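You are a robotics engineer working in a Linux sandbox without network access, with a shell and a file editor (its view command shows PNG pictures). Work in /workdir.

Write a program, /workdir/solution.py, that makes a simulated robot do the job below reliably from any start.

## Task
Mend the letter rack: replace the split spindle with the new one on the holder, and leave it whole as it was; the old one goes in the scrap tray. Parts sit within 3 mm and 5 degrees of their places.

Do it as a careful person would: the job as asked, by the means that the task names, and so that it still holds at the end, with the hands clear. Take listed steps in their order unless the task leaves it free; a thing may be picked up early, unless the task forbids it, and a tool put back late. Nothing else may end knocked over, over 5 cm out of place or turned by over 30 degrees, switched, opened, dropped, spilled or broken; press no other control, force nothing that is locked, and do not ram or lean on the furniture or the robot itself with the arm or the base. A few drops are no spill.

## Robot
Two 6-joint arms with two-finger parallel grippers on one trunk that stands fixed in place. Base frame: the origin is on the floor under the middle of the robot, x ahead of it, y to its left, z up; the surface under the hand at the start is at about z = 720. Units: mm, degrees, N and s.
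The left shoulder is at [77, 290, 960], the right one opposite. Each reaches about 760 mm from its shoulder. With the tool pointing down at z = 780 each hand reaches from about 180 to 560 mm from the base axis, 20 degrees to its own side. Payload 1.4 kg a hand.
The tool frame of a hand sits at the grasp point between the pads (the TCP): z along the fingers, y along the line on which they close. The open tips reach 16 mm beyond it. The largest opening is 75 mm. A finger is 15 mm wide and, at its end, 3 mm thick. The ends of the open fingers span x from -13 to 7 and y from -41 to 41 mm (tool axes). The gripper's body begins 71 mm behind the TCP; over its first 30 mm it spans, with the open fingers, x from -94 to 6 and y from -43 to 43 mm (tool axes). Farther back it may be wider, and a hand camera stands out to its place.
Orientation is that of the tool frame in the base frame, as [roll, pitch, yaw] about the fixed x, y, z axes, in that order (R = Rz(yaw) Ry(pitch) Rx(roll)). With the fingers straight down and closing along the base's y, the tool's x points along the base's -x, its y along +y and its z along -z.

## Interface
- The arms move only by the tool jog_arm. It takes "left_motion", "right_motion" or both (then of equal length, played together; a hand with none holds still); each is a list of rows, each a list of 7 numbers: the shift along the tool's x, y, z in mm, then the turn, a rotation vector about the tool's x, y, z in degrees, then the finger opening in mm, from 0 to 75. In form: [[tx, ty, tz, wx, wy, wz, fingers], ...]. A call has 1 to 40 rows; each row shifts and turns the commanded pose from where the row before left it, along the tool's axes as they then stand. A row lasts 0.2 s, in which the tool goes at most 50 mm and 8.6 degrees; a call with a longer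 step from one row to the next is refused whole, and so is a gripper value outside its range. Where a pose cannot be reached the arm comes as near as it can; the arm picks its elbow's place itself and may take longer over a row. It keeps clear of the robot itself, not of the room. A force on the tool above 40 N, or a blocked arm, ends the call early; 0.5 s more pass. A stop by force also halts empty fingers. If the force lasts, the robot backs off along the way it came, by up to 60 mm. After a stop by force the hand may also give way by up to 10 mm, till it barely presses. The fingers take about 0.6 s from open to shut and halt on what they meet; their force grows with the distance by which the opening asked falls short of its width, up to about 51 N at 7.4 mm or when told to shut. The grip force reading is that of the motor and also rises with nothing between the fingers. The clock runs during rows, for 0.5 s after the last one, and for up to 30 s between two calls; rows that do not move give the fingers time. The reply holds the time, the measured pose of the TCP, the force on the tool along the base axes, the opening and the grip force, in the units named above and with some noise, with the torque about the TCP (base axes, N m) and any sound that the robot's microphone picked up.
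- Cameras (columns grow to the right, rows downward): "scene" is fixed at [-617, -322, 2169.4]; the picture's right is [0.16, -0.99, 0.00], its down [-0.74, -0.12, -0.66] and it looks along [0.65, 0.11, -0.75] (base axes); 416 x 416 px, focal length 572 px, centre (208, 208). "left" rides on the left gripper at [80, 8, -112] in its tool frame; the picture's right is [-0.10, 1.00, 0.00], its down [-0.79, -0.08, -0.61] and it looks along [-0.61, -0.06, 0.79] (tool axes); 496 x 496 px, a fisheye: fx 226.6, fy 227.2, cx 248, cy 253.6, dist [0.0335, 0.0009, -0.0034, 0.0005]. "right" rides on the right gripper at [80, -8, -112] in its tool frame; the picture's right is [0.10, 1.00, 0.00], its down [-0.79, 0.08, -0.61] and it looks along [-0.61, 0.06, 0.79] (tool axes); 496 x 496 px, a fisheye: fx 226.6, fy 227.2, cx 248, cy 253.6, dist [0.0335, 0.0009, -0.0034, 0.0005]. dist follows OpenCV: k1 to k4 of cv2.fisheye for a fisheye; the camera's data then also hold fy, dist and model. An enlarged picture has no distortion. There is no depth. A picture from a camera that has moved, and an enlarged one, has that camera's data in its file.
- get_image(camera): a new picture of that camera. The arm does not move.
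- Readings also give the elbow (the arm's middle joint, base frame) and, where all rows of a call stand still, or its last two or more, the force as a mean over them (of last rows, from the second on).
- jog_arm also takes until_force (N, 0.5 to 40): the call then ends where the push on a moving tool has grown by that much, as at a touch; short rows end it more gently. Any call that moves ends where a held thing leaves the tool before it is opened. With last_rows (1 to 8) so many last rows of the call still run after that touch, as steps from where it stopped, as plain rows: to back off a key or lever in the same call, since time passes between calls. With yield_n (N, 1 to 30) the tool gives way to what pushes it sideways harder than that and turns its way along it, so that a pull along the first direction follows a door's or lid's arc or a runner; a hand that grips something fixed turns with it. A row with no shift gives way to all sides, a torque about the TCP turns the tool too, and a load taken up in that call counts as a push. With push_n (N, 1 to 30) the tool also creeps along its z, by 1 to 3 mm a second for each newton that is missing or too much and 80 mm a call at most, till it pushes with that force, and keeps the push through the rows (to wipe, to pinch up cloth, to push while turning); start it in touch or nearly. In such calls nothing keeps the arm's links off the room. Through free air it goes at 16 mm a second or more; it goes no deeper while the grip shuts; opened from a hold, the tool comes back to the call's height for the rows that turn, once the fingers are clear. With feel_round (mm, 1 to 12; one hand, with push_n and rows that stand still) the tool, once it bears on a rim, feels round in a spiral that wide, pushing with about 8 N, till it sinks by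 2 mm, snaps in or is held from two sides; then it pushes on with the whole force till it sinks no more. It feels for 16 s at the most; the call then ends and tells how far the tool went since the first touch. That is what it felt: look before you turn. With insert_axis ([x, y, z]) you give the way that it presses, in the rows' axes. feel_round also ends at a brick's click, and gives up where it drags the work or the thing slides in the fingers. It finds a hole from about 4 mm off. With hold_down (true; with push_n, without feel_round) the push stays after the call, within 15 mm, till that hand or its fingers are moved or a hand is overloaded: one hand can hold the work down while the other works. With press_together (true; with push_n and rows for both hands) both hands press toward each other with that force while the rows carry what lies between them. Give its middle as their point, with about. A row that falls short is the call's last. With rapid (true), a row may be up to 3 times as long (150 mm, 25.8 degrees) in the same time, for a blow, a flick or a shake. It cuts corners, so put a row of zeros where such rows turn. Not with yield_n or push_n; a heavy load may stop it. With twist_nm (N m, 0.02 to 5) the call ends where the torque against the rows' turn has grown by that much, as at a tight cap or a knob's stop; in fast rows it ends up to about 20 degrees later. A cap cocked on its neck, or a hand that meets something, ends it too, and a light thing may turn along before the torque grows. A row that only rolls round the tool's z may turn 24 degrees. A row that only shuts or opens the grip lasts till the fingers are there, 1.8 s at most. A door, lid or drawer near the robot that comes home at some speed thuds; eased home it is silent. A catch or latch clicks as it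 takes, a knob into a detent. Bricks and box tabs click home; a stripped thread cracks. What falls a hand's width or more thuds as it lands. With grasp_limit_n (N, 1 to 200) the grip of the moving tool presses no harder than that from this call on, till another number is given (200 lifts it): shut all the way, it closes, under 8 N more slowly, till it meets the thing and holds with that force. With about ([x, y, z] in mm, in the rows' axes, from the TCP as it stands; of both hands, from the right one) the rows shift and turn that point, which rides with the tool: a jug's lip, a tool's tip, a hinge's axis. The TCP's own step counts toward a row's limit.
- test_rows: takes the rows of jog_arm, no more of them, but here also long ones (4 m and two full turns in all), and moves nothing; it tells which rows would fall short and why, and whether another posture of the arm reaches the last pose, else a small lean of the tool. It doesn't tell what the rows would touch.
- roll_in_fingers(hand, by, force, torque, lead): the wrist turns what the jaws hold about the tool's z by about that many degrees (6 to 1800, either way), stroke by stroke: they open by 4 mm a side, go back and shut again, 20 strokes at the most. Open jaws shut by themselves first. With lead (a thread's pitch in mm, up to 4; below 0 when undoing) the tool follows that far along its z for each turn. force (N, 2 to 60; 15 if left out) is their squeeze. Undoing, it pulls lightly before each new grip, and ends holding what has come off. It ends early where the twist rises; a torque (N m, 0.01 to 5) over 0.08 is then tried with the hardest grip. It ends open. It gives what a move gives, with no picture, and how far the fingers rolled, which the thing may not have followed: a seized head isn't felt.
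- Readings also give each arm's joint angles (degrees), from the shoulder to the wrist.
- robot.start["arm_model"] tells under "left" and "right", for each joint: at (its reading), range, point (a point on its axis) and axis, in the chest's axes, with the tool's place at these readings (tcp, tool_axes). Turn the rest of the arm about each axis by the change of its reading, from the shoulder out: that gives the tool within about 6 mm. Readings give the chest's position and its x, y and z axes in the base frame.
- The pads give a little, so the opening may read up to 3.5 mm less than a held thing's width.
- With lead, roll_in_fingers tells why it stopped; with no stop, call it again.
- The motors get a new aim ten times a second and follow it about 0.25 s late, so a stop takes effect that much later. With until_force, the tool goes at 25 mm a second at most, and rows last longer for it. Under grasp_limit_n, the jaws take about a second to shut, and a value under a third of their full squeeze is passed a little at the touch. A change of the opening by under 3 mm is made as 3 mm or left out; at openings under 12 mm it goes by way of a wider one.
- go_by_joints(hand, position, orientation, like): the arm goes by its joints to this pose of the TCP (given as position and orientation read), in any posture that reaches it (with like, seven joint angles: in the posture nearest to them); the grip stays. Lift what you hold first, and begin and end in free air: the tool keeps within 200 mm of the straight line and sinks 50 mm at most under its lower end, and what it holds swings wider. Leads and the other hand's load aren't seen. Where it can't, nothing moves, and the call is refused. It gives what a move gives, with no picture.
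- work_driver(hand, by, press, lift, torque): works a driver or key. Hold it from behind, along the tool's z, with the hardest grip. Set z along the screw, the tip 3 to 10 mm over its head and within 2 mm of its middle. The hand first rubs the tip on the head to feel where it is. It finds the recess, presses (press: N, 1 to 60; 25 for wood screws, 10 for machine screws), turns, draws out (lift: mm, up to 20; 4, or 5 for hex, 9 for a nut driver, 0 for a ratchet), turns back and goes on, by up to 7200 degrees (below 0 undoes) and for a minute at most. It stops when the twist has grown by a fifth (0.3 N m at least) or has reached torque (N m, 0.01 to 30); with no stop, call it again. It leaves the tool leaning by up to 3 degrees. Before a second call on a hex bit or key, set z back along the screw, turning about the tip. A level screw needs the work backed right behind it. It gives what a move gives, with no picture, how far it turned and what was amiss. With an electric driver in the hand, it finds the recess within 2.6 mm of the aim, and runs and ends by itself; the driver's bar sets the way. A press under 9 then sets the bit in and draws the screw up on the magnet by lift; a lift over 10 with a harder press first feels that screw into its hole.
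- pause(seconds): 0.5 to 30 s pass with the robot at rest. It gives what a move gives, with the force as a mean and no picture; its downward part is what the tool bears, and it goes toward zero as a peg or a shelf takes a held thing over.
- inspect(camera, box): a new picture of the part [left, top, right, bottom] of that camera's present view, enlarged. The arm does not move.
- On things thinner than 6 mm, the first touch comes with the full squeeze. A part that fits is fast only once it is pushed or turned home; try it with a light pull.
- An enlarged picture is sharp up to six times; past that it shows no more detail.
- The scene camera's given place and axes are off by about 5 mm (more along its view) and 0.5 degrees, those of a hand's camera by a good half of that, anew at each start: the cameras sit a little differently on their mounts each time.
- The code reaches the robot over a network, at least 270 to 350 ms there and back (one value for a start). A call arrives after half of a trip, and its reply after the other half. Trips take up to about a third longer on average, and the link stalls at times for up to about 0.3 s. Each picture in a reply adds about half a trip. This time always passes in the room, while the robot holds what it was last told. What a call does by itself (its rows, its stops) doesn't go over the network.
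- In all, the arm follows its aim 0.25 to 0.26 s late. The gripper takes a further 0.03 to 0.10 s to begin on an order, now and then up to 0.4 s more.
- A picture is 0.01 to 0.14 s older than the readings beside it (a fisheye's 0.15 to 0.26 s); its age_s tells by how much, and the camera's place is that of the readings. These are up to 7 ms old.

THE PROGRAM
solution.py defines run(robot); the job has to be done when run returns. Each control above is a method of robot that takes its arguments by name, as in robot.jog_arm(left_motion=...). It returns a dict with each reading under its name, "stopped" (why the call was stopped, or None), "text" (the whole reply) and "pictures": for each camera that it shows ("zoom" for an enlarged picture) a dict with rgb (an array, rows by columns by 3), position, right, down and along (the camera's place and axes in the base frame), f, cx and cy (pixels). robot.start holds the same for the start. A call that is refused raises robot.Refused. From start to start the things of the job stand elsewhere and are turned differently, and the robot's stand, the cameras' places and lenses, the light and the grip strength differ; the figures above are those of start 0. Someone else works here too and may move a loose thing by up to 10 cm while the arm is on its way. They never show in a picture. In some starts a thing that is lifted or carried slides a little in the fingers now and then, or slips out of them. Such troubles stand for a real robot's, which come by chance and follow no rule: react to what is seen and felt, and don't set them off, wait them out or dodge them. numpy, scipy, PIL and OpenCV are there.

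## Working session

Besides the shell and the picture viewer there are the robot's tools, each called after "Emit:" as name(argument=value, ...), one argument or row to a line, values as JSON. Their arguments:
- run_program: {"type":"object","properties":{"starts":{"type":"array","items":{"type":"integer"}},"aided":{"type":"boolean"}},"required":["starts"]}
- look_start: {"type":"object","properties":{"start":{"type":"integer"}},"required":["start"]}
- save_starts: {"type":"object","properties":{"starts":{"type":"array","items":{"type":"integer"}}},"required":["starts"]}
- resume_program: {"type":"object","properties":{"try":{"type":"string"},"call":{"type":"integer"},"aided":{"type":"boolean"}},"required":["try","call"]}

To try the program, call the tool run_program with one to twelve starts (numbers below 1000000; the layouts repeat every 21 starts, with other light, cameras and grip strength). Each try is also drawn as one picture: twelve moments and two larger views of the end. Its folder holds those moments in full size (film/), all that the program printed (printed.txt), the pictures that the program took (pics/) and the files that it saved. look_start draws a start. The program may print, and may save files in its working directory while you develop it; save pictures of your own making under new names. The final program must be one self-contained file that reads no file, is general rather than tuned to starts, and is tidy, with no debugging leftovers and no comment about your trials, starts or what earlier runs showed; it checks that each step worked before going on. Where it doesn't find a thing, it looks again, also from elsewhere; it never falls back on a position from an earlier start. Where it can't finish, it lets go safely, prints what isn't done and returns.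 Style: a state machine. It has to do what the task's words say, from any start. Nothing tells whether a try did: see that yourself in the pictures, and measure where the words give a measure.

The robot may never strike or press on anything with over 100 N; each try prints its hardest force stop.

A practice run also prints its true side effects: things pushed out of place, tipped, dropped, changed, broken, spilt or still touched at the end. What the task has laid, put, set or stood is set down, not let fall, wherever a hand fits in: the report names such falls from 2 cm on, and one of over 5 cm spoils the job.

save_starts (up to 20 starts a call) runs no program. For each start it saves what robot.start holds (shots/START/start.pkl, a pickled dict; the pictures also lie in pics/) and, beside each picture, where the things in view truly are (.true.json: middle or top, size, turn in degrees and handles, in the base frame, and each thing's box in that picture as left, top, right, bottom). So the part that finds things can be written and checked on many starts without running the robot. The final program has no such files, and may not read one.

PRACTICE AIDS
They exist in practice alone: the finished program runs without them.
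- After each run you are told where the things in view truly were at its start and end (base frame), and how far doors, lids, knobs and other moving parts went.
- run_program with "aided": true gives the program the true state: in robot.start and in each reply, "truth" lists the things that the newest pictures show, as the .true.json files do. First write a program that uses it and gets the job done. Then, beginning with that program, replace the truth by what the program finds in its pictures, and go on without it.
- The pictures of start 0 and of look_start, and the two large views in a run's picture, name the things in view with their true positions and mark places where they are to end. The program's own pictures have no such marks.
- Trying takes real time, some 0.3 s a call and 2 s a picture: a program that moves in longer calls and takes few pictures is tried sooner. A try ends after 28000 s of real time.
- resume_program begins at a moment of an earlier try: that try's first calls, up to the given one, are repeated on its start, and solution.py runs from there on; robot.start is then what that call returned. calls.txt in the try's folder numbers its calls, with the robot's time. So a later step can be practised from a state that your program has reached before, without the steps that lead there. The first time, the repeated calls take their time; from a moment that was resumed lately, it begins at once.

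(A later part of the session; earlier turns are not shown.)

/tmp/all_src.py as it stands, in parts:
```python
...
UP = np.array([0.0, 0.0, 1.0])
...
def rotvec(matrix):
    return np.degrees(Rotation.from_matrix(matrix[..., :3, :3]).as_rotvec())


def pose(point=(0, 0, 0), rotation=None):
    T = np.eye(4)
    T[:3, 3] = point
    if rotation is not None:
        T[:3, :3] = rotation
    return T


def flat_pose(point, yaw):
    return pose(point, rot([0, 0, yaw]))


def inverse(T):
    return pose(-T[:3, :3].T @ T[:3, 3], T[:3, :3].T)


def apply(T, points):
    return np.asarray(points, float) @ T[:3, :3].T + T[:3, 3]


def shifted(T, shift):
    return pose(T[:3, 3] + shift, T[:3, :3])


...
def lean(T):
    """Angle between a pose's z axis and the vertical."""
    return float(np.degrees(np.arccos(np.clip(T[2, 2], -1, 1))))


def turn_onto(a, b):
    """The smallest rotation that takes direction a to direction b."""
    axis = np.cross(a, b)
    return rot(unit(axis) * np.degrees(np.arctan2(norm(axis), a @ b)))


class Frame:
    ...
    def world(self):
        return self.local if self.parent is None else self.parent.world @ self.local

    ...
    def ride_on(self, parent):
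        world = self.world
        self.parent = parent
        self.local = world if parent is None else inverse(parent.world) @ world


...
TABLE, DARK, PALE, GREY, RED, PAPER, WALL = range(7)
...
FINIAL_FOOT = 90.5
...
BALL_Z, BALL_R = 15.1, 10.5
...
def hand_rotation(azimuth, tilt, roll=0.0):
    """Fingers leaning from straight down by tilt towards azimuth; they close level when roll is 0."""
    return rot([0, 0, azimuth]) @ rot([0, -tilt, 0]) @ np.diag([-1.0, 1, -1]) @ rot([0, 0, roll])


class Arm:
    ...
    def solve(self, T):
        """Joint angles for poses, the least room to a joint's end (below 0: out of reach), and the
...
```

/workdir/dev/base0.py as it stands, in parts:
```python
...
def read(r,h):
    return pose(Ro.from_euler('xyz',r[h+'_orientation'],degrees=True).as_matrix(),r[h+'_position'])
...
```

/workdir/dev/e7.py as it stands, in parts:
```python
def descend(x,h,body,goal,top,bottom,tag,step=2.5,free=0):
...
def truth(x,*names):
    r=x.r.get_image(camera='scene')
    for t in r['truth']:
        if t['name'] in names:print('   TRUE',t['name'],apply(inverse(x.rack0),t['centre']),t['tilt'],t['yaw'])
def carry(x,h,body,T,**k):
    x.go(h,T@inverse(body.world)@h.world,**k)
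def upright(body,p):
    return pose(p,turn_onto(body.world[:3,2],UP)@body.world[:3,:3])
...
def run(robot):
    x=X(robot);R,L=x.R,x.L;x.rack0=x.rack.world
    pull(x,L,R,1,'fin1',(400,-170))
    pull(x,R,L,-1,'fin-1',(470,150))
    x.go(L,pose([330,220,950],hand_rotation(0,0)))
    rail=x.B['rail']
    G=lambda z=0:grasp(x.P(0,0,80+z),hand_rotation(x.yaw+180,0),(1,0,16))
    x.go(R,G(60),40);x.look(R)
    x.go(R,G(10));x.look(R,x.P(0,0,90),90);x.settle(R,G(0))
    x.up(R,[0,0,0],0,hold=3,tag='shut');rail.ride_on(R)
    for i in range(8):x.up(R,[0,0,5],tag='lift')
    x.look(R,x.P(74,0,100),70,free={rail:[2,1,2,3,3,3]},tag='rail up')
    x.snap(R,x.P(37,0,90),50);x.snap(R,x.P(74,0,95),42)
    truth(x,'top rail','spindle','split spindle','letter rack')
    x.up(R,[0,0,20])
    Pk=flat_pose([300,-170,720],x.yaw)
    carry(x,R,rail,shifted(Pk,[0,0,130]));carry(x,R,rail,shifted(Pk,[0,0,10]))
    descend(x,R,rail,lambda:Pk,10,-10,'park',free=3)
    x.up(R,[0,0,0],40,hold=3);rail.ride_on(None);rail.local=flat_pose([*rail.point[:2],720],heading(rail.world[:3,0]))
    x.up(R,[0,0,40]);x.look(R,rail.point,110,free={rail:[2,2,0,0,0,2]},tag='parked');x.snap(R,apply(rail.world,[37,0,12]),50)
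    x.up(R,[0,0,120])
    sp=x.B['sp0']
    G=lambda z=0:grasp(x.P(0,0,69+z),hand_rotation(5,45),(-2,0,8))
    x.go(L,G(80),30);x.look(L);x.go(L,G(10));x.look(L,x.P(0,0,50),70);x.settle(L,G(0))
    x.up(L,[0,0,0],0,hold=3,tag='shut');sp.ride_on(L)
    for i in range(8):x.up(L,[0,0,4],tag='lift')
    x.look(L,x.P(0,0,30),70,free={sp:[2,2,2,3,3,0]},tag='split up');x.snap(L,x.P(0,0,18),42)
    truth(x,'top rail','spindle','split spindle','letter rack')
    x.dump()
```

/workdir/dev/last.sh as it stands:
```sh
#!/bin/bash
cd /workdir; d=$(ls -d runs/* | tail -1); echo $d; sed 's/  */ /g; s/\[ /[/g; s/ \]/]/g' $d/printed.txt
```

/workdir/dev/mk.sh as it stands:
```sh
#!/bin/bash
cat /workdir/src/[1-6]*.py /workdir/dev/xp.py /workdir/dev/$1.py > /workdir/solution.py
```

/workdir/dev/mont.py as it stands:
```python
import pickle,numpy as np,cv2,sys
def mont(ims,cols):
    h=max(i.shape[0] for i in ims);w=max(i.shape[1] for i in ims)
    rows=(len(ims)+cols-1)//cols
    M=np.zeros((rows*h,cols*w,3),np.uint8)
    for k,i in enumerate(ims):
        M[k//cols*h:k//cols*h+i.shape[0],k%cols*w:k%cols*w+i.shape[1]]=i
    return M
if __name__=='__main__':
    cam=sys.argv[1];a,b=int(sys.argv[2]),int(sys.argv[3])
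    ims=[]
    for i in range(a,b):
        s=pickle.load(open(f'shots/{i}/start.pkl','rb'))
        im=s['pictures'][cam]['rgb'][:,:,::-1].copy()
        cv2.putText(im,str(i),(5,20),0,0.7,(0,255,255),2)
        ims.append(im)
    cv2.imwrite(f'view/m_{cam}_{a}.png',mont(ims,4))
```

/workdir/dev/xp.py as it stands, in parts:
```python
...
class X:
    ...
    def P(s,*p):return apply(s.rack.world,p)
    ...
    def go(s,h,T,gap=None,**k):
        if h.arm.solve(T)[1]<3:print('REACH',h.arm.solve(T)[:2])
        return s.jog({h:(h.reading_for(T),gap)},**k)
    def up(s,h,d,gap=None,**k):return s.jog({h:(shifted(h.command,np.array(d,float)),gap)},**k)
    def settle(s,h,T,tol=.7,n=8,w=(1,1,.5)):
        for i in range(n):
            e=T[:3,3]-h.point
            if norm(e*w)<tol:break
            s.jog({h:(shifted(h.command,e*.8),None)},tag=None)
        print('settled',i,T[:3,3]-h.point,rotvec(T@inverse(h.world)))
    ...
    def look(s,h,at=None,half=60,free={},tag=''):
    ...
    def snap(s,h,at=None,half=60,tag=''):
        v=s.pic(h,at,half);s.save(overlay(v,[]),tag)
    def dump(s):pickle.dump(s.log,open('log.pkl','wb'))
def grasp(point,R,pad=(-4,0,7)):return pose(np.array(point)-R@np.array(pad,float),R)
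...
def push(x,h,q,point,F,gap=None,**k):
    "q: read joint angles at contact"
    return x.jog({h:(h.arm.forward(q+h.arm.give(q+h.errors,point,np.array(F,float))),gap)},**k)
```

View /workdir/runs/012_start13/film.png

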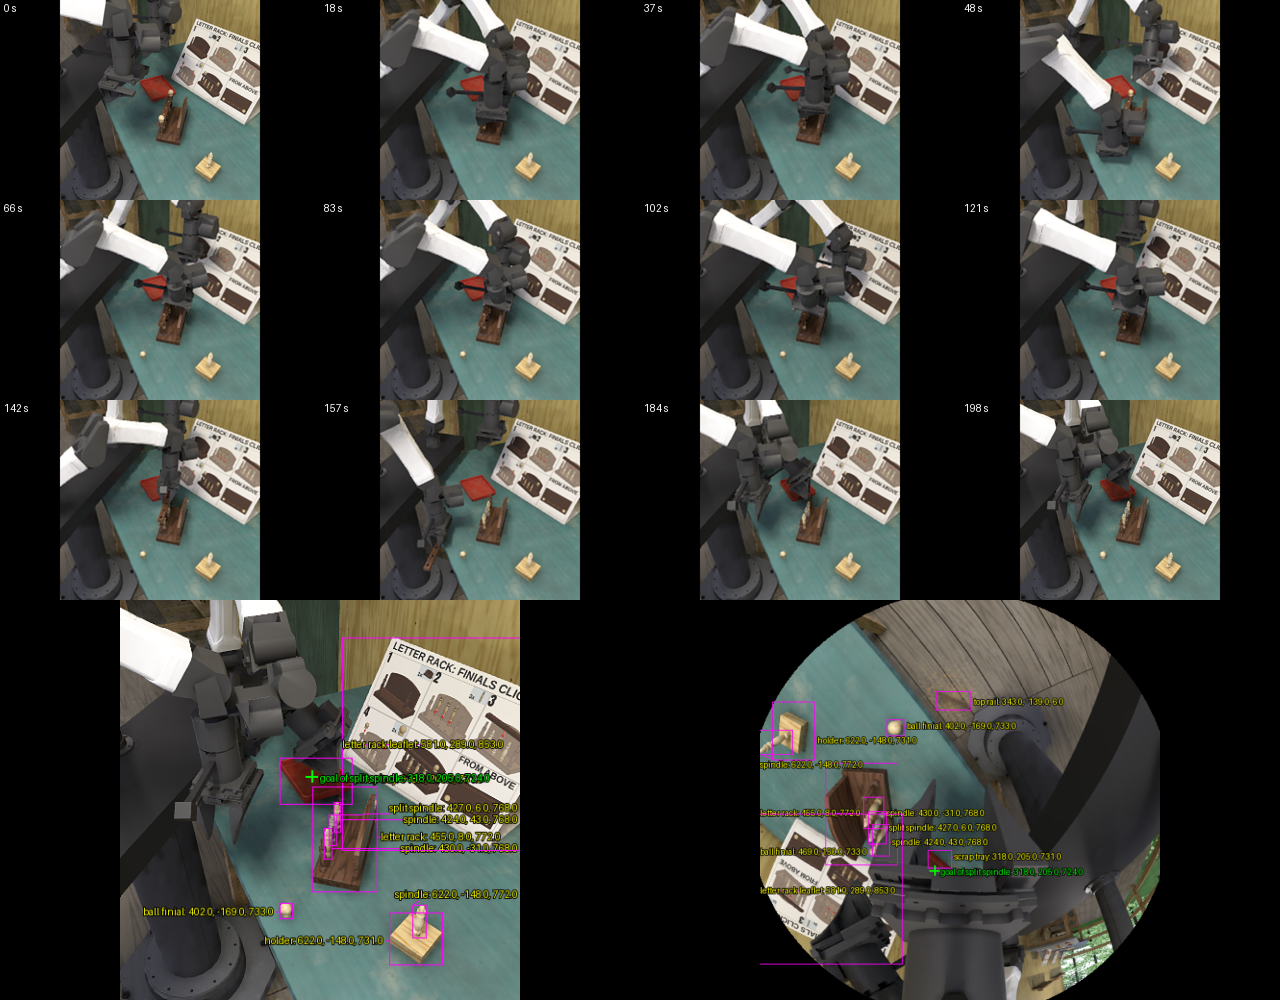

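```bash
cd /workdir
python3 - <<'EOF'
s=open('/workdir/dev/e7.py').read()
s=s.replace("Pk=flat_pose([300,-170,720],x.yaw)","Pk=flat_pose([490,-205,720],x.yaw)")
s=s.replace("    x.up(R,[0,0,120])\n","    x.up(R,[0,0,120]);x.go(R,pose([380,-300,950],hand_rotation(0,0)))\n")
s=s.replace("    x.dump()\n","""    x.up(L,[0,0,70])
    x.go(L,pose([340,190,900],hand_rotation(-20,0)))
    x.go(L,pose([330,200,850],hand_rotation(-45,-25)))
    x.look(L,sp.point,90,free={sp:[2,2,2,3,3,0]},tag='split lay');print('lean',lean(sp.world))
    mid=apply(sp.world,[0,0,42]);low=min(apply(sp.world,[0,0,z])[2] for z in (0,84))
    x.go(L,shifted(L.world,[318-mid[0],205-mid[1],740-low]))
    g=shifted(sp.world,[0,0,-13]);descend(x,L,sp,lambda:g,10,-10,'tray',free=30)
    x.up(L,[0,0,0],30,hold=3,tag='open');x.up(L,[0,0,80]);del x.B['sp0'];x.snap(L);truth(x,'split spindle')
    x.go(L,pose([330,220,950],hand_rotation(0,0)))
    sp=x.B['new'];hd=x.B['holder']
    G=lambda z=0:grasp(apply(hd.world,[0,0,73+z]),hand_rotation(15,45),(-2,0,8))
    x.go(R,G(80),30);x.look(R);x.go(R,G(10));x.look(R,apply(hd.world,[0,0,50]),70);x.settle(R,G(0))
    x.up(R,[0,0,0],0,hold=3,tag='shut');sp.ride_on(R)
    for i in range(8):x.up(R,[0,0,4],tag='lift')
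    x.look(R,apply(hd.world,[0,0,30]),70,free={sp:[2,2,2,3,3,0]},tag='new up');x.snap(R,apply(hd.world,[0,0,22]),42)
    truth(x,'holder','spindle')
    x.up(R,[0,0,90])
    x.go(R,grasp(x.P(0,0,69+110),hand_rotation(15,30),(-2,0,8)));x.look(R,sp.point,90,free={sp:[2,2,2,3,3,0]},tag='new over')
    T=lambda z:pose(x.P(0,0,6+z),turn_onto(sp.world[:3,2],UP)@sp.world[:3,:3])
    carry(x,R,sp,T(100));carry(x,R,sp,T(22))
    x.look(R,x.P(0,0,30),60,free={sp:[1,1,1,1,1,0]},tag='new near');x.snap(R,x.P(0,0,18),42);print('lean',lean(sp.world))
    descend(x,R,sp,lambda:T(0),22,-12,'insert',free=9)
    x.look(R,x.P(0,0,30),60,free={sp:[1,1,1,1,1,0]},tag='new in');print(sp.point-x.P(0,0,6))
    x.up(R,[0,0,5],30,hold=3,tag='open');x.up(R,[0,0,80]);sp.ride_on(x.rack);sp.local=pose([0,0,6]);truth(x,'spindle')
    G=lambda z=0:grasp(apply(rail.world,[0,0,2+z]),hand_rotation(x.yaw+180,0),(1,0,16))
    x.go(R,G(160),40);x.go(R,G(60));x.look(R,free={rail:[2,2,0,0,0,2]})
    x.go(R,G(14));x.look(R,rail.point,90,free={rail:[1,1,0,0,0,1]});x.settle(R,G(0))
    x.up(R,[0,0,0],0,hold=3,tag='shut');rail.ride_on(R);x.up(R,[0,0,140])
    T=lambda z:x.rack.world@pose([0,0,78+z])
    carry(x,R,rail,T(60));x.look(R,x.P(40,0,110),100,free={rail:[2,1,2,3,3,3]},tag='rail over')
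    carry(x,R,rail,T(34));x.look(R,x.P(60,0,100),70,free={rail:[1,1,1,1,1,1]},tag='rail near');carry(x,R,rail,T(34));print(rotvec(inverse(x.rack.world)@rail.world))
    descend(x,R,rail,lambda:T(0),34,-12,'rail on',free=23)
    x.look(R,x.P(60,0,100),70,free={rail:[1,1,1,1,1,1]},tag='rail in');print(rail.point-x.P(0,0,78))
    x.up(R,[0,0,5],40,hold=3,tag='open');x.up(R,[0,0,80]);rail.ride_on(x.rack);rail.local=pose([0,0,78]);truth(x,'top rail','spindle')
    for h,sg,name in ((R,1,'fin1'),(L,-1,'fin-1')):
        fin=x.B[name]
        G=lambda z=0:grasp(apply(fin.world,[0,0,BALL_Z+z]),hand_rotation(10*sg,0),(-4,0,7))
        x.go(h,G(160),40);x.go(h,G(50));x.look(h,free={fin:[2,2,0,0,0,0]})
        x.go(h,G(10));x.look(h,fin.point,60,free={fin:[1,1,0,0,0,0]});x.settle(h,G(0))
        x.up(h,[0,0,0],0,hold=3,tag='shut');fin.ride_on(h);x.up(h,[0,0,140])
        T=lambda z:upright(fin,x.P(74*sg,0,FINIAL_FOOT+z))
        carry(x,h,fin,T(50));carry(x,h,fin,T(24));x.look(h,x.P(74*sg,0,110),60,free={fin:[2,2,2,5,5,0]},tag='fin near');x.snap(h,x.P(74*sg,0,103),42);print('lean',lean(fin.world))
        descend(x,h,fin,lambda:T(0),24,-12,'fin on',free=11)
        q=h.arm.solve(h.read)[0]
        for F in range(6,30,2):
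            r=push(x,h,q,fin.point,[0,0,-F],hold=1,mm=8,deg=2,tag='press%d'%F)
            if 'heard' in r['text']:break
        push(x,h,q,fin.point,[0,0,0],hold=1,mm=8,deg=2,tag='ease')
        x.up(h,[0,0,0],40,hold=3,tag='open');x.up(h,[0,0,30]);fin.ride_on(x.rack);fin.local=pose([74*sg,0,FINIAL_FOOT])
        x.look(h,fin.point,60,free={fin:[1,1,3,0,0,0]},tag='done');print(fin.local[:3,3])
        x.up(h,[0,0,60]);x.go(h,pose([380,-250*sg,950],hand_rotation(0,0)))
    x.dump()
""")
open('/workdir/dev/e7.py','w').write(s)
EOF
dev/mk.sh e7
```

```text
(no output)
```

Emit:
run_program(
  starts=[13],
  aided=true,
)

```text
start 13: the program ran to its end; ended at 437 s after 357 calls; force stops 0; side effects: none; picture: runs/013_start13/film.png
truly, at the start (base frame, mm): letter rack middle [455.0, 9.0, 772.0], turned -85.0 degrees; spindle middle [424.0, 43.0, 768.0], turned -85.0 degrees; spindle middle [622.0, -148.0, 772.0], turned -22.0 degrees; spindle middle [430.0, -30.0, 768.0], turned -85.0 degrees; top rail middle [427.0, 6.0, 804.0], turned -85.0 degrees; ball finial middle [421.0, 80.0, 823.0], turned -85.0 degrees; ball finial middle [434.0, -67.0, 823.0], turned -85.0 degrees; split spindle middle [427.0, 6.0, 768.0], turned -85.0 degrees; tray top [318.0, 205.0, 724.0], turned -45.0 degrees; scrap tray middle [318.0, 205.0, 731.0], turned -45.0 degrees; letter rack leaflet middle [581.0, 289.0, 853.0], turned -29.0 degrees; holder middle [622.0, -148.0, 731.0], turned -22.0 degrees
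truly, at the end (base frame, mm): letter rack middle [454.0, 11.0, 772.0], turned -86.0 degrees; spindle middle [423.0, 45.0, 768.0], turned -85.0 degrees; spindle middle [427.0, 9.0, 768.0], turned -24.0 degrees; spindle middle [429.0, -28.0, 768.0], turned -85.0 degrees; top rail middle [427.0, 9.0, 804.0], turned -86.0 degrees; ball finial middle [543.0, 145.0, 733.0], turned -93.0 degrees; ball finial middle [432.0, -65.0, 823.0], turned -86.0 degrees; split spindle middle [315.0, 200.0, 731.0], turned -132.0 degrees; tray top [317.0, 208.0, 724.0], turned -45.0 degrees; scrap tray middle [317.0, 208.0, 731.0], turned -45.0 degrees; letter rack leaflet middle [581.0, 289.0, 853.0], turned -29.0 degrees; holder middle [619.0, -148.0, 731.0], turned -22.0 degrees
n on off [ 0.6 -0.4 18.8] lag [0.6 0.6 3.8] F [-0.5  0.4  1.5] gap 0.0
   fin on off [ 0.1 -0.9 15.5] lag [ 0.6 -0.1  3. ] F [-0.3 -0.1  0.5] gap 0.0
   fin on off [-0.6 -0.2 13.1] lag [-0.1 -0.   3.1] F [ 0.8  0.  -0.1] gap 0.0
   fin on off [ 0.6  0.2 11.1] lag [0.6 0.2 3.6] F [ 4.2 -1.8  0.4] gap 0.0
   fin on off [-1.  -0.3  7. ] lag [-0.5 -0.1  2. ] F [ 0.  -1.6  0.8] gap 0.0
   fin on off [-0.1 -0.3  6.2] lag [ 0.3 -0.1  3.7] F [ 0.1 -0.7  0.9] gap 0.0
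   fin on off [-0.3 -0.8  5.3] lag [ 0.1 -0.6  5.3] F [ 1.2 -0.4  2.9] gap 0.0
   fin on off [-0.3 -0.6  4.9] lag [ 0.1 -0.4  7.4] F [-1.6  1.   3.6] gap 0.0
   fin on off [-0.2 -0.7  5. ] lag [ 0.2 -0.5 10. ] F [ 1.7 -1.4  5.1] gap 0.0
press6 l t412 at [-74.2  -3.8 116.1] lag [ 2.5 -3.3 15.6] 1.4 F [0.7 0.2 7.5] gap 0.0 39.1 
press8 l t414 at [-74.5  -3.7 115.9] lag [ 3.6 -4.1 20.9] 2.0 F [-1.1 -0.3  7.1] gap 0.0 39.5 
press10 l t415 at [-74.8  -3.9 115.4] lag [ 4.5 -4.9 25.6] 2.5 F [-3.5  0.7  9.6] gap 0.0 39.2 
press12 l t416 at [-76.1  -3.  115.3] lag [ 6.3 -4.6 30.9] 3.0 F [-2.9  1.  12. ] gap 0.0 39.7 
press14 l t418 at [-75.   -3.9 115. ] lag [ 6.9 -6.6 35.8] 3.4 F [ 0.1 -1.4 14. ] gap 0.0 39.0 
press16 l t419 at [-74.8  -4.1 114.8] lag [ 7.7 -8.3 40.9] 4.0 F [ 0.9 -0.3 15.9] gap 0.0 39.4 
press18 l t420 at [-75.1  -3.6 114.4] lag [ 9.4 -9.3 45.7] 4.4 F [ 0.3  0.2 17. ] gap 0.0 39.2 
press20 l t421 at [-74.8  -3.9 114.1] lag [ 10.7 -10.7  50.6] 4.9 F [-0.3  1.2 18.8] gap 0.0 39.3 
press22 l t423 at [-75.   -3.6 113.9] lag [ 12.4 -11.9  55.7] 5.2 F [ 2.  -1.3 21. ] gap 0.0 39.2 
press24 l t424 at [-75.6  -3.6 113.6] lag [ 13.9 -12.6  60.5] 5.8 F [ 1.1  0.4 22.9] gap 0.0 39.4 
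press26 l t425 at [-75.1  -4.1 113.2] lag [ 14.8 -14.2  65.3] 6.1 F [ 0.2 -0.2 26.2] gap 0.0 39.2 
press28 l t426 at [-75.2  -4.  112.9] lag [ 16.2 -15.7  70.1] 6.5 F [-0.2  0.9 25.9] gap 0.0 39.4 
ease l t429 at [-75.4  -2.8 118.2] lag [0.8 1.1 1.6] 0.5 F [-0.4 -0.1 -0.8] gap 0.0 39.0 
open l t432 at [-74.6  -3.7 117.6] lag [-0.   0.2  0.9] 0.3 F [0.  0.6 0.6] gap 39.9 0.0 
 l t432 at [-76.2  -4.6 142.8] lag [-1.   1.7 -3.8] 0.5 F [ 1.8 -1.   0. ] gap 39.9 0.0 
look done l [-0.3 -1.4 -0.6] [ 0.7 -0.2  0.1 -0.1  2.9  2.5] rack [426.5   8.6] -85.5 rack 0.8 rail 0.9 sp-1 0.8 sp1 0.6 fin-1 0.0 fin1 0.5 holder 1.0 new 0.8 tray 0.9
[-74.   -0.   90.5]
 l t436 at [-72.6  -5.2 203.2] lag [-1.1  0.3 -2.9] 0.5 F [-4.3  2.6 -1.9] gap 39.9 0.1 
 l t437 at [-243.1  -28.8  229. ] lag [-1.1 -1.5 -1.1] 0.4 F [ 3.1 -1.   0.3] gap 39.9 0.0
```

```bash
cd /workdir && dev/last.sh | cut -c1-170 | sed -n '113,290p' | sed 's/ gap / g/; s/lag //; s/rack 1.0.*//' | grep -v "^ [lr] t" 
```

```text
look l [-1.9 0.3 -1.] [0.8 -0.3 0.2 0.3 3.1 2.1] rack [426.1 6.4] -85.0 rack 0.8 rail 0.2 sp-1 0.9 sp0 0.9 sp1 0.9 fin-1 0.8 fin1 0.7 holder 1.0 new 0.8 tray 0.8
look l [-0.9 0. -1.2] [0.8 -0.2 0.2 0.4 2.9 2.1] rack [425.6 6.2] -84.9 rack 0.7 rail 0.1 sp-1 1.0 sp0 0.9 sp1 0.9 fin-1 0.7 fin1 0.9 holder 0.9 new 0.9 tray 0.9
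settled 3 [0.1 0.3 -0.5] [0.1 -0.3 0.3]
shut l t182 at [-0.4 -7.5 72.2] [0.5 0.7 1.8] 0.4 F [-0.5 0.7 -0.2] g12.9 50.8 
lift l t184 at [0.1 -8.1 73.4] [0. 0.1 -1.] 0.4 F [0.9 1.5 -2.1] g12.9 50.6 
lift l t185 at [-0.5 -8.3 74.3] [-0.3 0.7 -4.1] 0.3 F [-0.6 -1. -2.1] g12.9 50.8 
lift l t186 at [-0.9 -8.6 77.9] [-0.6 1.1 -4.5] 0.4 F [1.6 0.1 -0.7] g12.9 50.0 
lift l t187 at [-1.1 -8.7 81.6] [-0.7 1.3 -4.8] 0.5 F [0.8 0.2 -0.2] g12.9 50.2 
lift l t188 at [-1.3 -9.1 84.9] [-1.2 1.4 -5.5] 0.7 F [0. 0.5 -0.5] g12.9 51.2 
lift l t189 at [-1.7 -9.2 88.3] [-1.3 1.8 -6.1] 0.7 F [0.4 -0.1 -0.8] g12.9 50.8 
lift l t190 at [-1.2 -9.4 92.5] [-1.4 1.3 -5.9] 0.7 F [0.3 -0.4 -1.] g12.9 51.8 
lift l t191 at [-1.6 -9.5 95.5] [-1.6 1.7 -6.9] 0.8 F [0.4 0.5 -0.8] g12.9 49.8 
look split up l [0.1 0.1 -0.6] [0.9 -0.1 0.2 0.4 3.1 2.3] rack [424.3 7.5] -85.4 rack 0.8 rail 0.1 sp-1 1.0 sp0 0.8 sp1 0.9 fin-1 0.6 fin1 0.9 holder 0.6 new 0.8 tray 0.9
 TRUE letter rack [-1.7 26.2 52.] 0 -85.0
 TRUE spindle [-39.3 -1.6 48.] 0 -85.0
 TRUE spindle [170.4 180.8 52.] 0 -22.0
 TRUE spindle [35. -1.1 48.] 0 -85.0
 TRUE top rail [213.9 46.5 6.] 0 -86.0
 TRUE split spindle [-2.3 -2.8 71.] 1 -85.0
look split lay l [3.5 -2.6 3.6] [1. -0.6 -0.4 0.4 3.1 2.4] rack [424.3 7.5] -85.4 rack 0.0 rail 0.1 sp-1 0.0 sp0 0.6 sp1 0.0 fin-1 0.0 fin1 0.3 holder 0.0 new 0.0 tray 0.
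lean 68.04879894659
 tray off [-0.7 -0.6 10.6] [0.9 0. 0.6] F [0.5 -0.6 0.1] g12.9
 tray off [-0.9 -0.6 7.8] [0.7 0. 0.3] F [-0.3 1. 0.2] g12.9
 tray off [-0.7 -0.4 5.7] [0.9 0.3 0.7] F [0.2 0.1 -0.3] g12.9
 tray off [-0.5 -0.4 3.2] [1. 0.3 0.7] F [0.8 0.6 0.] g12.9
 tray off [-1.1 -0.4 0.7] [0.5 0.3 0.6] F [-1.2 0.4 1.] g12.9
 tray off [-1.6 -0.2 0.5] [0.1 0.4 2.8] F [-2. 1.6 1.4] g12.9
 tray off [-1.5 0.1 0.5] [0.1 0.7 5.2] F [-0.1 0. 1.] g12.9
 tray off [-1.7 0.9 0.3] [-0.2 1.3 7.3] F [-1. 0.2 2.3] g12.9
open l t213 at [-190.7 -77.6 33.9] [-0.2 0.2 1.5] 0.3 F [0.6 -0.6 0.7] g30.0 0.0 
 TRUE split spindle [-203. -94.7 11.] 89 -132.0
look r [-2.1 -1. -0.5] [-1.2 0.4 -0.7 1.9 -2.7 -2.3] rack [424.3 7.5] -85.4 rack 0.0 rail 0.0 sp-1 0.0 sp1 0.0 fin-1 0.0 fin1 0.0 holder 0.9 new 1.0 tray 0.0
look r [0.1 -1.3 0.1] [-1.4 0.3 -0.5 1.8 -3. -2.3] rack [424.3 7.5] -85.4 rack 0.0 rail 0.0 sp-1 0.0 sp1 0.0 fin-1 0.0 fin1 0.0 holder 1.0 new 1.0 tray 0.0
settled 3 [-0.4 0.3 0.1] [-0.4 0.1 -0.1]
shut r t230 at [172.4 178.7 78.3] [0.6 -1.7 1.9] 0.2 F [-1.1 -0.9 1.2] g12.2 50.8 
lift r t230 at [172.5 178.1 79.2] [-0. -1.9 -1.3] 0.3 F [0. 0.4 -1.] g12.2 50.9 
lift r t232 at [172.6 177.6 79.1] [-0.5 -2. -5.4] 0.5 F [1.1 -0.5 -0.3] g12.2 50.5 
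lift r t233 at [172.7 176.6 80.5] [-1.4 -2.2 -8.] 0.9 F [-3.5 -0.8 -0.1] g12.2 51.5 
lift r t234 at [173. 175.8 84.6] [-2.2 -2.6 -7.9] 0.9 F [0.1 -0.9 -1.5] g12.2 51.5 
lift r t235 at [172.7 176.7 90.] [-1.3 -2.2 -6.6] 0.8 F [0.7 0.5 -0.7] g12.2 51.1 
lift r t236 at [172.4 176.1 93.] [-1.9 -2. -7.6] 0.9 F [2.9 1.4 -1.4] g12.2 50.8 
lift r t237 at [172.8 176.4 97.] [-1.6 -2.4 -7.6] 0.9 F [0.1 -0.3 -2.2] g12.2 51.3 
lift r t238 at [173. 176.5 101.1] [-1.5 -2.6 -7.5] 0.9 F [-0.3 -0.4 -0.7] g12.2 50.8 
look new up r [2.3 0.7 -0.5] [-1.3 0.8 -1.1 1.6 -2.9 -2.2] rack [424.3 7.5] -85.4 rack 0.0 rail 0.0 sp-1 0.0 sp1 0.0 fin-1 0.0 fin1 0.0 holder 1.0 new 0.9 tray 0.0
 TRUE spindle [170.2 178.8 74.] 1 -23.0
 TRUE spindle [35. -1.1 48.] 0 -85.0
 TRUE holder [170.1 177.8 11.] 0 -22.0
look new over r [-0.4 -2.4 -2.1] [-1.5 0.7 -0.5 1.4 -2.9 -2.9] rack [425.9 7.4] -85.4 rack 0.8 rail 0.3 sp-1 0.9 sp1 0.9 fin-1 0.3 fin1 0.7 holder 0.9 new 1.0 tray 0.8
look new near r [1.3 -1.1 0.2] [-1.8 0.7 -0.5 1.3 -3.2 -3.] rack [426.2 7.7] -85.5 rack 0.8 rail 0.3 sp-1 1.0 sp1 1.0 fin-1 0.4 fin1 0.0 holder 1.0 new 0.9 tray 0.8
lean 0.4568517129460715
 insert off [0.7 -0.3 21.7] [0.6 0.3 1.9] F [0.2 -0.2 0.5] g12.2
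 insert off [1. 0.2 19.2] [1.3 0.5 1.9] F [0.6 -0.1 0.5] g12.2
 insert off [-0.3 -0.4 16.6] [0.9 0.2 1.8] F [0.3 -0.6 0.2] g12.2
 insert off [-0. -0.3 14.7] [0.8 -0. 2.4] F [0.2 -0.4 0.4] g12.2
 insert off [-0.1 -0.1 12.1] [0.8 -0. 2.3] F [0.8 0. 1.2] g12.2
 insert off [0.3 -0.1 9.1] [1. -0.2 1.8] F [-0.4 -0.8 0.7] g12.2
 insert off [0.4 -0.2 6.] [1.5 -0.3 1.2] F [0.4 0.9 1.7] g12.2
 insert off [-0. -0.2 3.3] [1.1 -0.2 1.1] F [-0.4 0. -0.7] g12.2
 insert off [-0. -0.1 1.] [1.1 -0.1 1.3] F [0. -0.1 0.1] g12.2
 insert off [0.6 0.1 0.] [1.6 0. 2.8] F [-0.4 -0.2 1.7] g12.2
 insert off [1. -0. -0.2] [1.9 -0.1 5.1] F [-0.8 -1.1 3.9] g12.2
 insert off [0.9 0.1 -0.4] [1.8 0. 7.4] F [-1.4 -1. 4.7] g12.2
 insert off [2.4 0.3 -0.7] [2.8 0.2 9.6] F [-2.9 -1.8 6.4] g12.2
look new in r [-0.4 0. 0.6] [-1.7 0.5 -0.4 1.3 -3.3 -3.2] rack [427.1 7.5] -85.6 rack 0.8 rail 0.3 sp-1 1.0 sp1 0.9 fin-1 0.2 fin1 0.0 holder 1.0 new 0.9 tray 0.9
[0.8 0.3 -0.2]
open r t269 at [1.5 -4.5 71.] [1.6 -0.5 2.3] 0.5 F [-0.2 -0.7 0.8] g30.0 0.0 
 TRUE spindle [-39.1 0.4 48.] 0 -85.0
 TRUE spindle [-3. 0.3 48.] 0 -24.0
 TRUE spindle [35. -1.1 48.] 0 -85.0
look r [1.4 1.5 1.3] [-1.7 0.4 -0.6 1.2 -3.5 -3.] rack [427. 8.2] -85.4 
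look r [0.3 0.5 0.9] [-1.7 0.4 -0.7 1.3 -3.6 -2.8] rack [427. 8.2] -85.4 rack 0.0 rail 0.1 sp-1 0.0 sp1 0.0 fin-1 0.0 fin1 0.7 holder 0.8 new 0.0 tray 0.0
settled 3 [0.4 0.5 0.3] [-0.5 0.5 0.1]
shut r t285 at [217.6 36.8 17.6] [1.4 1. 1.7] 0.3 F [-1.7 0. 0.3] g19.4 51.4 
look rail over r [-0.2 -2.5 -4.3] [-1.7 0.8 -0.5 1.4 -3. -2.7] rack [426.2 7.9] -85.5 
look rail near r [-0.8 1.2 1.7] [-1.5 0.6 -0.5 1.4 -2.8 -2.5] rack [425.6 8.2] -85.8 
[0.1 -0. 0.2]
 rail on off [1.3 -0.6 32.4] [2.3 -2.3 1.] F [4.8 2.5 -0.1] g19.4
 rail on off [0.6 -0.5 27.9] [2.6 -2.6 -1.1] F [3.9 2.6 1.2] g19.4
 rail on off [-0.1 -0.3 25.2] [2.3 -2.6 -1.3] F [0.3 0.4 0.1] g19.4
 rail on off [-0.1 0.8 24.] [2.2 -1.8 0.1] F [3. 2. 0.4] g19.4
 rail on off [-0.2 -1.8 20.] [2.2 -3.8 -1.5] F [-5.1 -4.7 -0.5] g19.4
 rail on off [-0.2 0.5 19.3] [2.1 -1.5 0.3] F [1. 1.6 0.2] g19.4
 rail on off [-1. 0.1 14.8] [1.4 -1.9 -1.7] F [0.3 1.2 0.1] g19.4
 rail on off [-0.5 0.7 14.6] [1.8 -1.3 0.6] F [0.1 -0.2 0.2] g19.4
 rail on off [-0.9 0.2 11.4] [1.5 -1.8 -0.1] F [-1.5 -0.7 -0.4] g19.4
 rail on off [-0.3 0.3 10.9] [2. -1.7 1.9] F [1.3 1. 0.4] g19.4
 rail on off [-0.6 1. 7.6] [1.7 -1. 1.1] F [3.2 3.6 -0.1] g19.4
 rail on off [-0.2 0.4 5.7] [2.1 -1.6 1.7] F [-0.5 -0.4 1.4] g19.4
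 rail on off [-0.8 0.5 1.9] [1.5 -1.5 0.4] F [-0.6 -0.7 -0.3] g19.4
 rail on off [-0.4 0.3 0.9] [1.9 -1.7 1.9] F [0. -0.5 1.7] g19.4
 rail on off [-0.2 0.5 0.1] [2.1 -1.5 3.7] F [0.7 1.1 1.9] g19.4
 rail on off [-0.6 0.9 -0.8] [1.7 -1.1 5.3] F [2.4 0.7 6.5] g19.4
 rail on off [-0.3 0.8 -0.6] [2. -1.2 8.] F [2.6 2.8 5.8] g19.4
 rail on off [-0.1 0.5 -1.1] [2.2 -1.5 10.] F [1.5 2.4 7.7] g19.4
look rail in r [0. -0.1 1.8] [-1.3 0.5 -0.6 1.6 -2.4 -2.3] rack [425.6 8.] -85.7 
[-0.1 0.5 0.7]
open r t316 at [-1.5 -1.5 90.7] [0.7 -1.7 -0.7] 0.3 F [-0.2 -0.2 -0.3] g40.3 0.0 
 TRUE spindle [-39.1 0.4 48.] 0 -85.0
 TRUE spindle [-3. 0.3 48.] 0 -24.0
 TRUE spindle [35. -1.1 48.] 0 -85.0
 TRUE top rail [-3. 0.3 84.] 0 -86.0
look r [1.5 1.6 1.2] [-1.2 0.4 -0.8 1.5 -2.5 -2.4] rack [425.7 8.3] -85.6 rack 0.9 rail 0.9 sp-1 0.8 sp1 1.0 fin-1 1.0 fin1 0.9 holder 0.0 new 0.9 tray 0.7
look r [0.7 -1.5 0.1] [-1.5 0.5 -1. 1.8 -2.5 -2.7] rack [425.3 8.] -85.5 rack 0.9 rail 0.7 sp-1 0.7 sp1 0.8 fin-1 0.0 fin1 0.9 holder 0.0 new 0.8 tray 0.6
settled 2 [-0.2 0.3 -0.4] [-0.2 0.4 -0.3]
shut r t331 at [176.1 -42.5 20.8] [1.4 0.1 -6.9] 0.3 F [0. -0.3 -0.1] g19.8 51.2 
look fin near r [0.5 0.2 -1.9] [-1.5 0.8 -1.2 1.6 -2.5 -2.7] rack [426.5 7.6] -85.4 rack 0.9 rail 1.0 sp-1 0.8 sp1 0.9 fin-1 1.0 fin1 0.8 holder 1.0 new 1.0 tray 0.9
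lean 0.3504213708534736
 fin on off [-0.3 -0.2 13.7] [1.5 -0.7 -6.] F [1.1 1. -0.1] g19.8
 fin on off [0.5 0.2 12.7] [2. -0.4 -4.5] F [-0.2 -0.1 0.4] g19.8
 fin on off [-0.5 0. 10.] [1.3 -0.4 -4.7] F [0.3 0.7 -0.1] g19.8
 fin on off [0.2 -0.8 8.1] [2. -1.3 -4.1] F [3.3 1.8 0.9] g19.8
 fin on off [-0.4 0.4 6.2] [1.4 -0.1 -3.5] F [3.4 1.8 0.6] g19.8
 fin on off [-0.2 0.2 2.4] [1.6 -0.3 -4.8] F [3.5 2.1 -0.6] g19.8
 fin on off [-0.2 0.7 0.7] [1.6 0.2 -4.] F [-1.3 -0.8 1.1] g19.8
 fin on off [-0.1 0.7 0.7] [1.7 0.2 -1.5] F [-0.2 0.3 2.9] g19.8
 fin on off [-0.2 1. 0.3] [1.5 0.5 0.6] F [1. 0.1 5.6] g19.8
 fin on off [-0.1 0.9 0.3] [1.6 0.4 3.1] F [2.4 1. 6.7] g19.8
 fin on off [-0.1 1. 0.2] [1.6 0.5 5.5] F [2.8 1.2 6.4] g19.8
 fin on off [0.2 0.9 0.1] [1.9 0.4 7.9] F [2.5 2.1 9.2] g19.8
['heard: snap']
 fin on off [-0.3 0.7 -0.9] [1.4 0.2 9.4] F [3. 0.8 6.8] g19.8
press6 r t353 at [74.3 -5.3 109.6] [2.8 2.9 16.5] 1.9 F [-1.1 -1. 6.9] g19.8 51.0 
press8 r t355 at [74.9 -4.9 109.6] [4.4 3.5 22.2] 2.5 F [0.6 -0.6 10.6] g19.8 50.5 
press10 r t356 at [74.4 -5.2 109.1] [5.3 5.2 27.5] 2.9 F [0. 0.1 12.] g19.8 51.2 
press12 r t357 at [74.3 -5.1 108.7] [6.5 6.6 32.7] 3.2 F [-0.4 -1. 13.7] g19.8 51.2 
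press14 r t358 at [74.2 -5.3 108.3] [7.7 8.1 37.9] 3.8 F [-1.6 -1.1 15.8] g19.8 51.2 
press16 r t360 at [74.6 -5.2 108.] [9.2 9.1 43.2] 4.4 F [0.2 1. 19.6] g19.8 50.9 
press18 r t361 at [75. -5. 107.6] [10.9 10. 48.5] 5.0 F [0.7 2.5 21.5] g19.8 50.9 
press20 r t362 at [74.4 -5.1 107.3] [12.3 11.9 53.7] 5.3 F [0.3 -0.4 21.4] g19.8 51.1 
press22 r t363 at [74.6 -5.2 107.] [13.8 13.4 58.9] 5.9 F [-0.3 0.3 23.8] g19.8 50.5 
press24 r t365 at [74.5 -5.7 106.5] [14.9 15. 63.9] 6.2 F [-0.2 -0.3 26.9] g19.8 50.7 
press26 r t366 at [75.7 -5.1 106.2] [16.9 15.3 69.1] 6.6 F [-1.2 0.3 27.5] g19.8 51.1 
press28 r t367 at [75.8 -6.5 104.9] [17.6 16.1 73.2] 6.9 F [-0.7 0.1 29.] g19.8 50.7 
ease r t370 at [74.8 -4.6 110.5] [0.7 -1. 0.3] 0.5 F [-0.7 0.3 3.3] g19.8 51.1 
open r t372 at [75.4 -5.5 106.8] [-0.2 -1.6 -3.5] 0.0 F [-1.2 -0.2 0.8] g39.9 0.1 
look done r [0.2 0.4 -0.5] [-1.4 0.9 -1.2 1.6 -2.5 -2.7] rack [426.5 7.6] -85.5 rack 0.9 rail 0.9 sp-1 0.9 sp1 1.0 fin-1 1.0 fin1 1.0 holder 1.0 new 0.9 tray 0.9
[74. -0. 90.5]
look l [-2.2 2.4 -4.2] [0.7 -0.2 -0. 0.3 2.9 2.6] rack [426.3 8.] -85.6 rack 0.7 rail 0.8 sp-1 0.9 sp1 0.8 fin-1 0.0 fin1 0.4 holder 0.9 new 0.7 tray 0.9
look l [-0. 0.4 0.8] [0.7 -0.3 -0.1 0.5 3.1 2.7] rack [426.1 7.8] -85.6 rack 0.7 rail 0.7 sp-1 0.8 sp1 0.7 fin-1 0.0 fin1 0.0 holder 0.5 new 0.8 tray 0.9
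settled 4 [0.1 0.6 0.4] [-0.1 0. -0.1]
shut l t392 at [-139.9 50.1 20.7] [0.4 0.8 0.4] 0.2 F [-0.3 -0.3 0.3] g0.0 39.4 
```

```bash
cd /workdir
ls runs/013_start13/o*.png | wc -l; python3 - <<'EOF'
import cv2,glob,sys
sys.path.insert(0,'/workdir/dev')
from mont import mont
fs=sorted(glob.glob('/workdir/runs/013_start13/o*.png'))
ims=[cv2.resize(cv2.imread(f),(248,248),interpolation=cv2.INTER_AREA) for f in fs[20:]]
cv2.imwrite('/workdir/view/a.png',mont(ims,8))
EOF
```

```text
77
```

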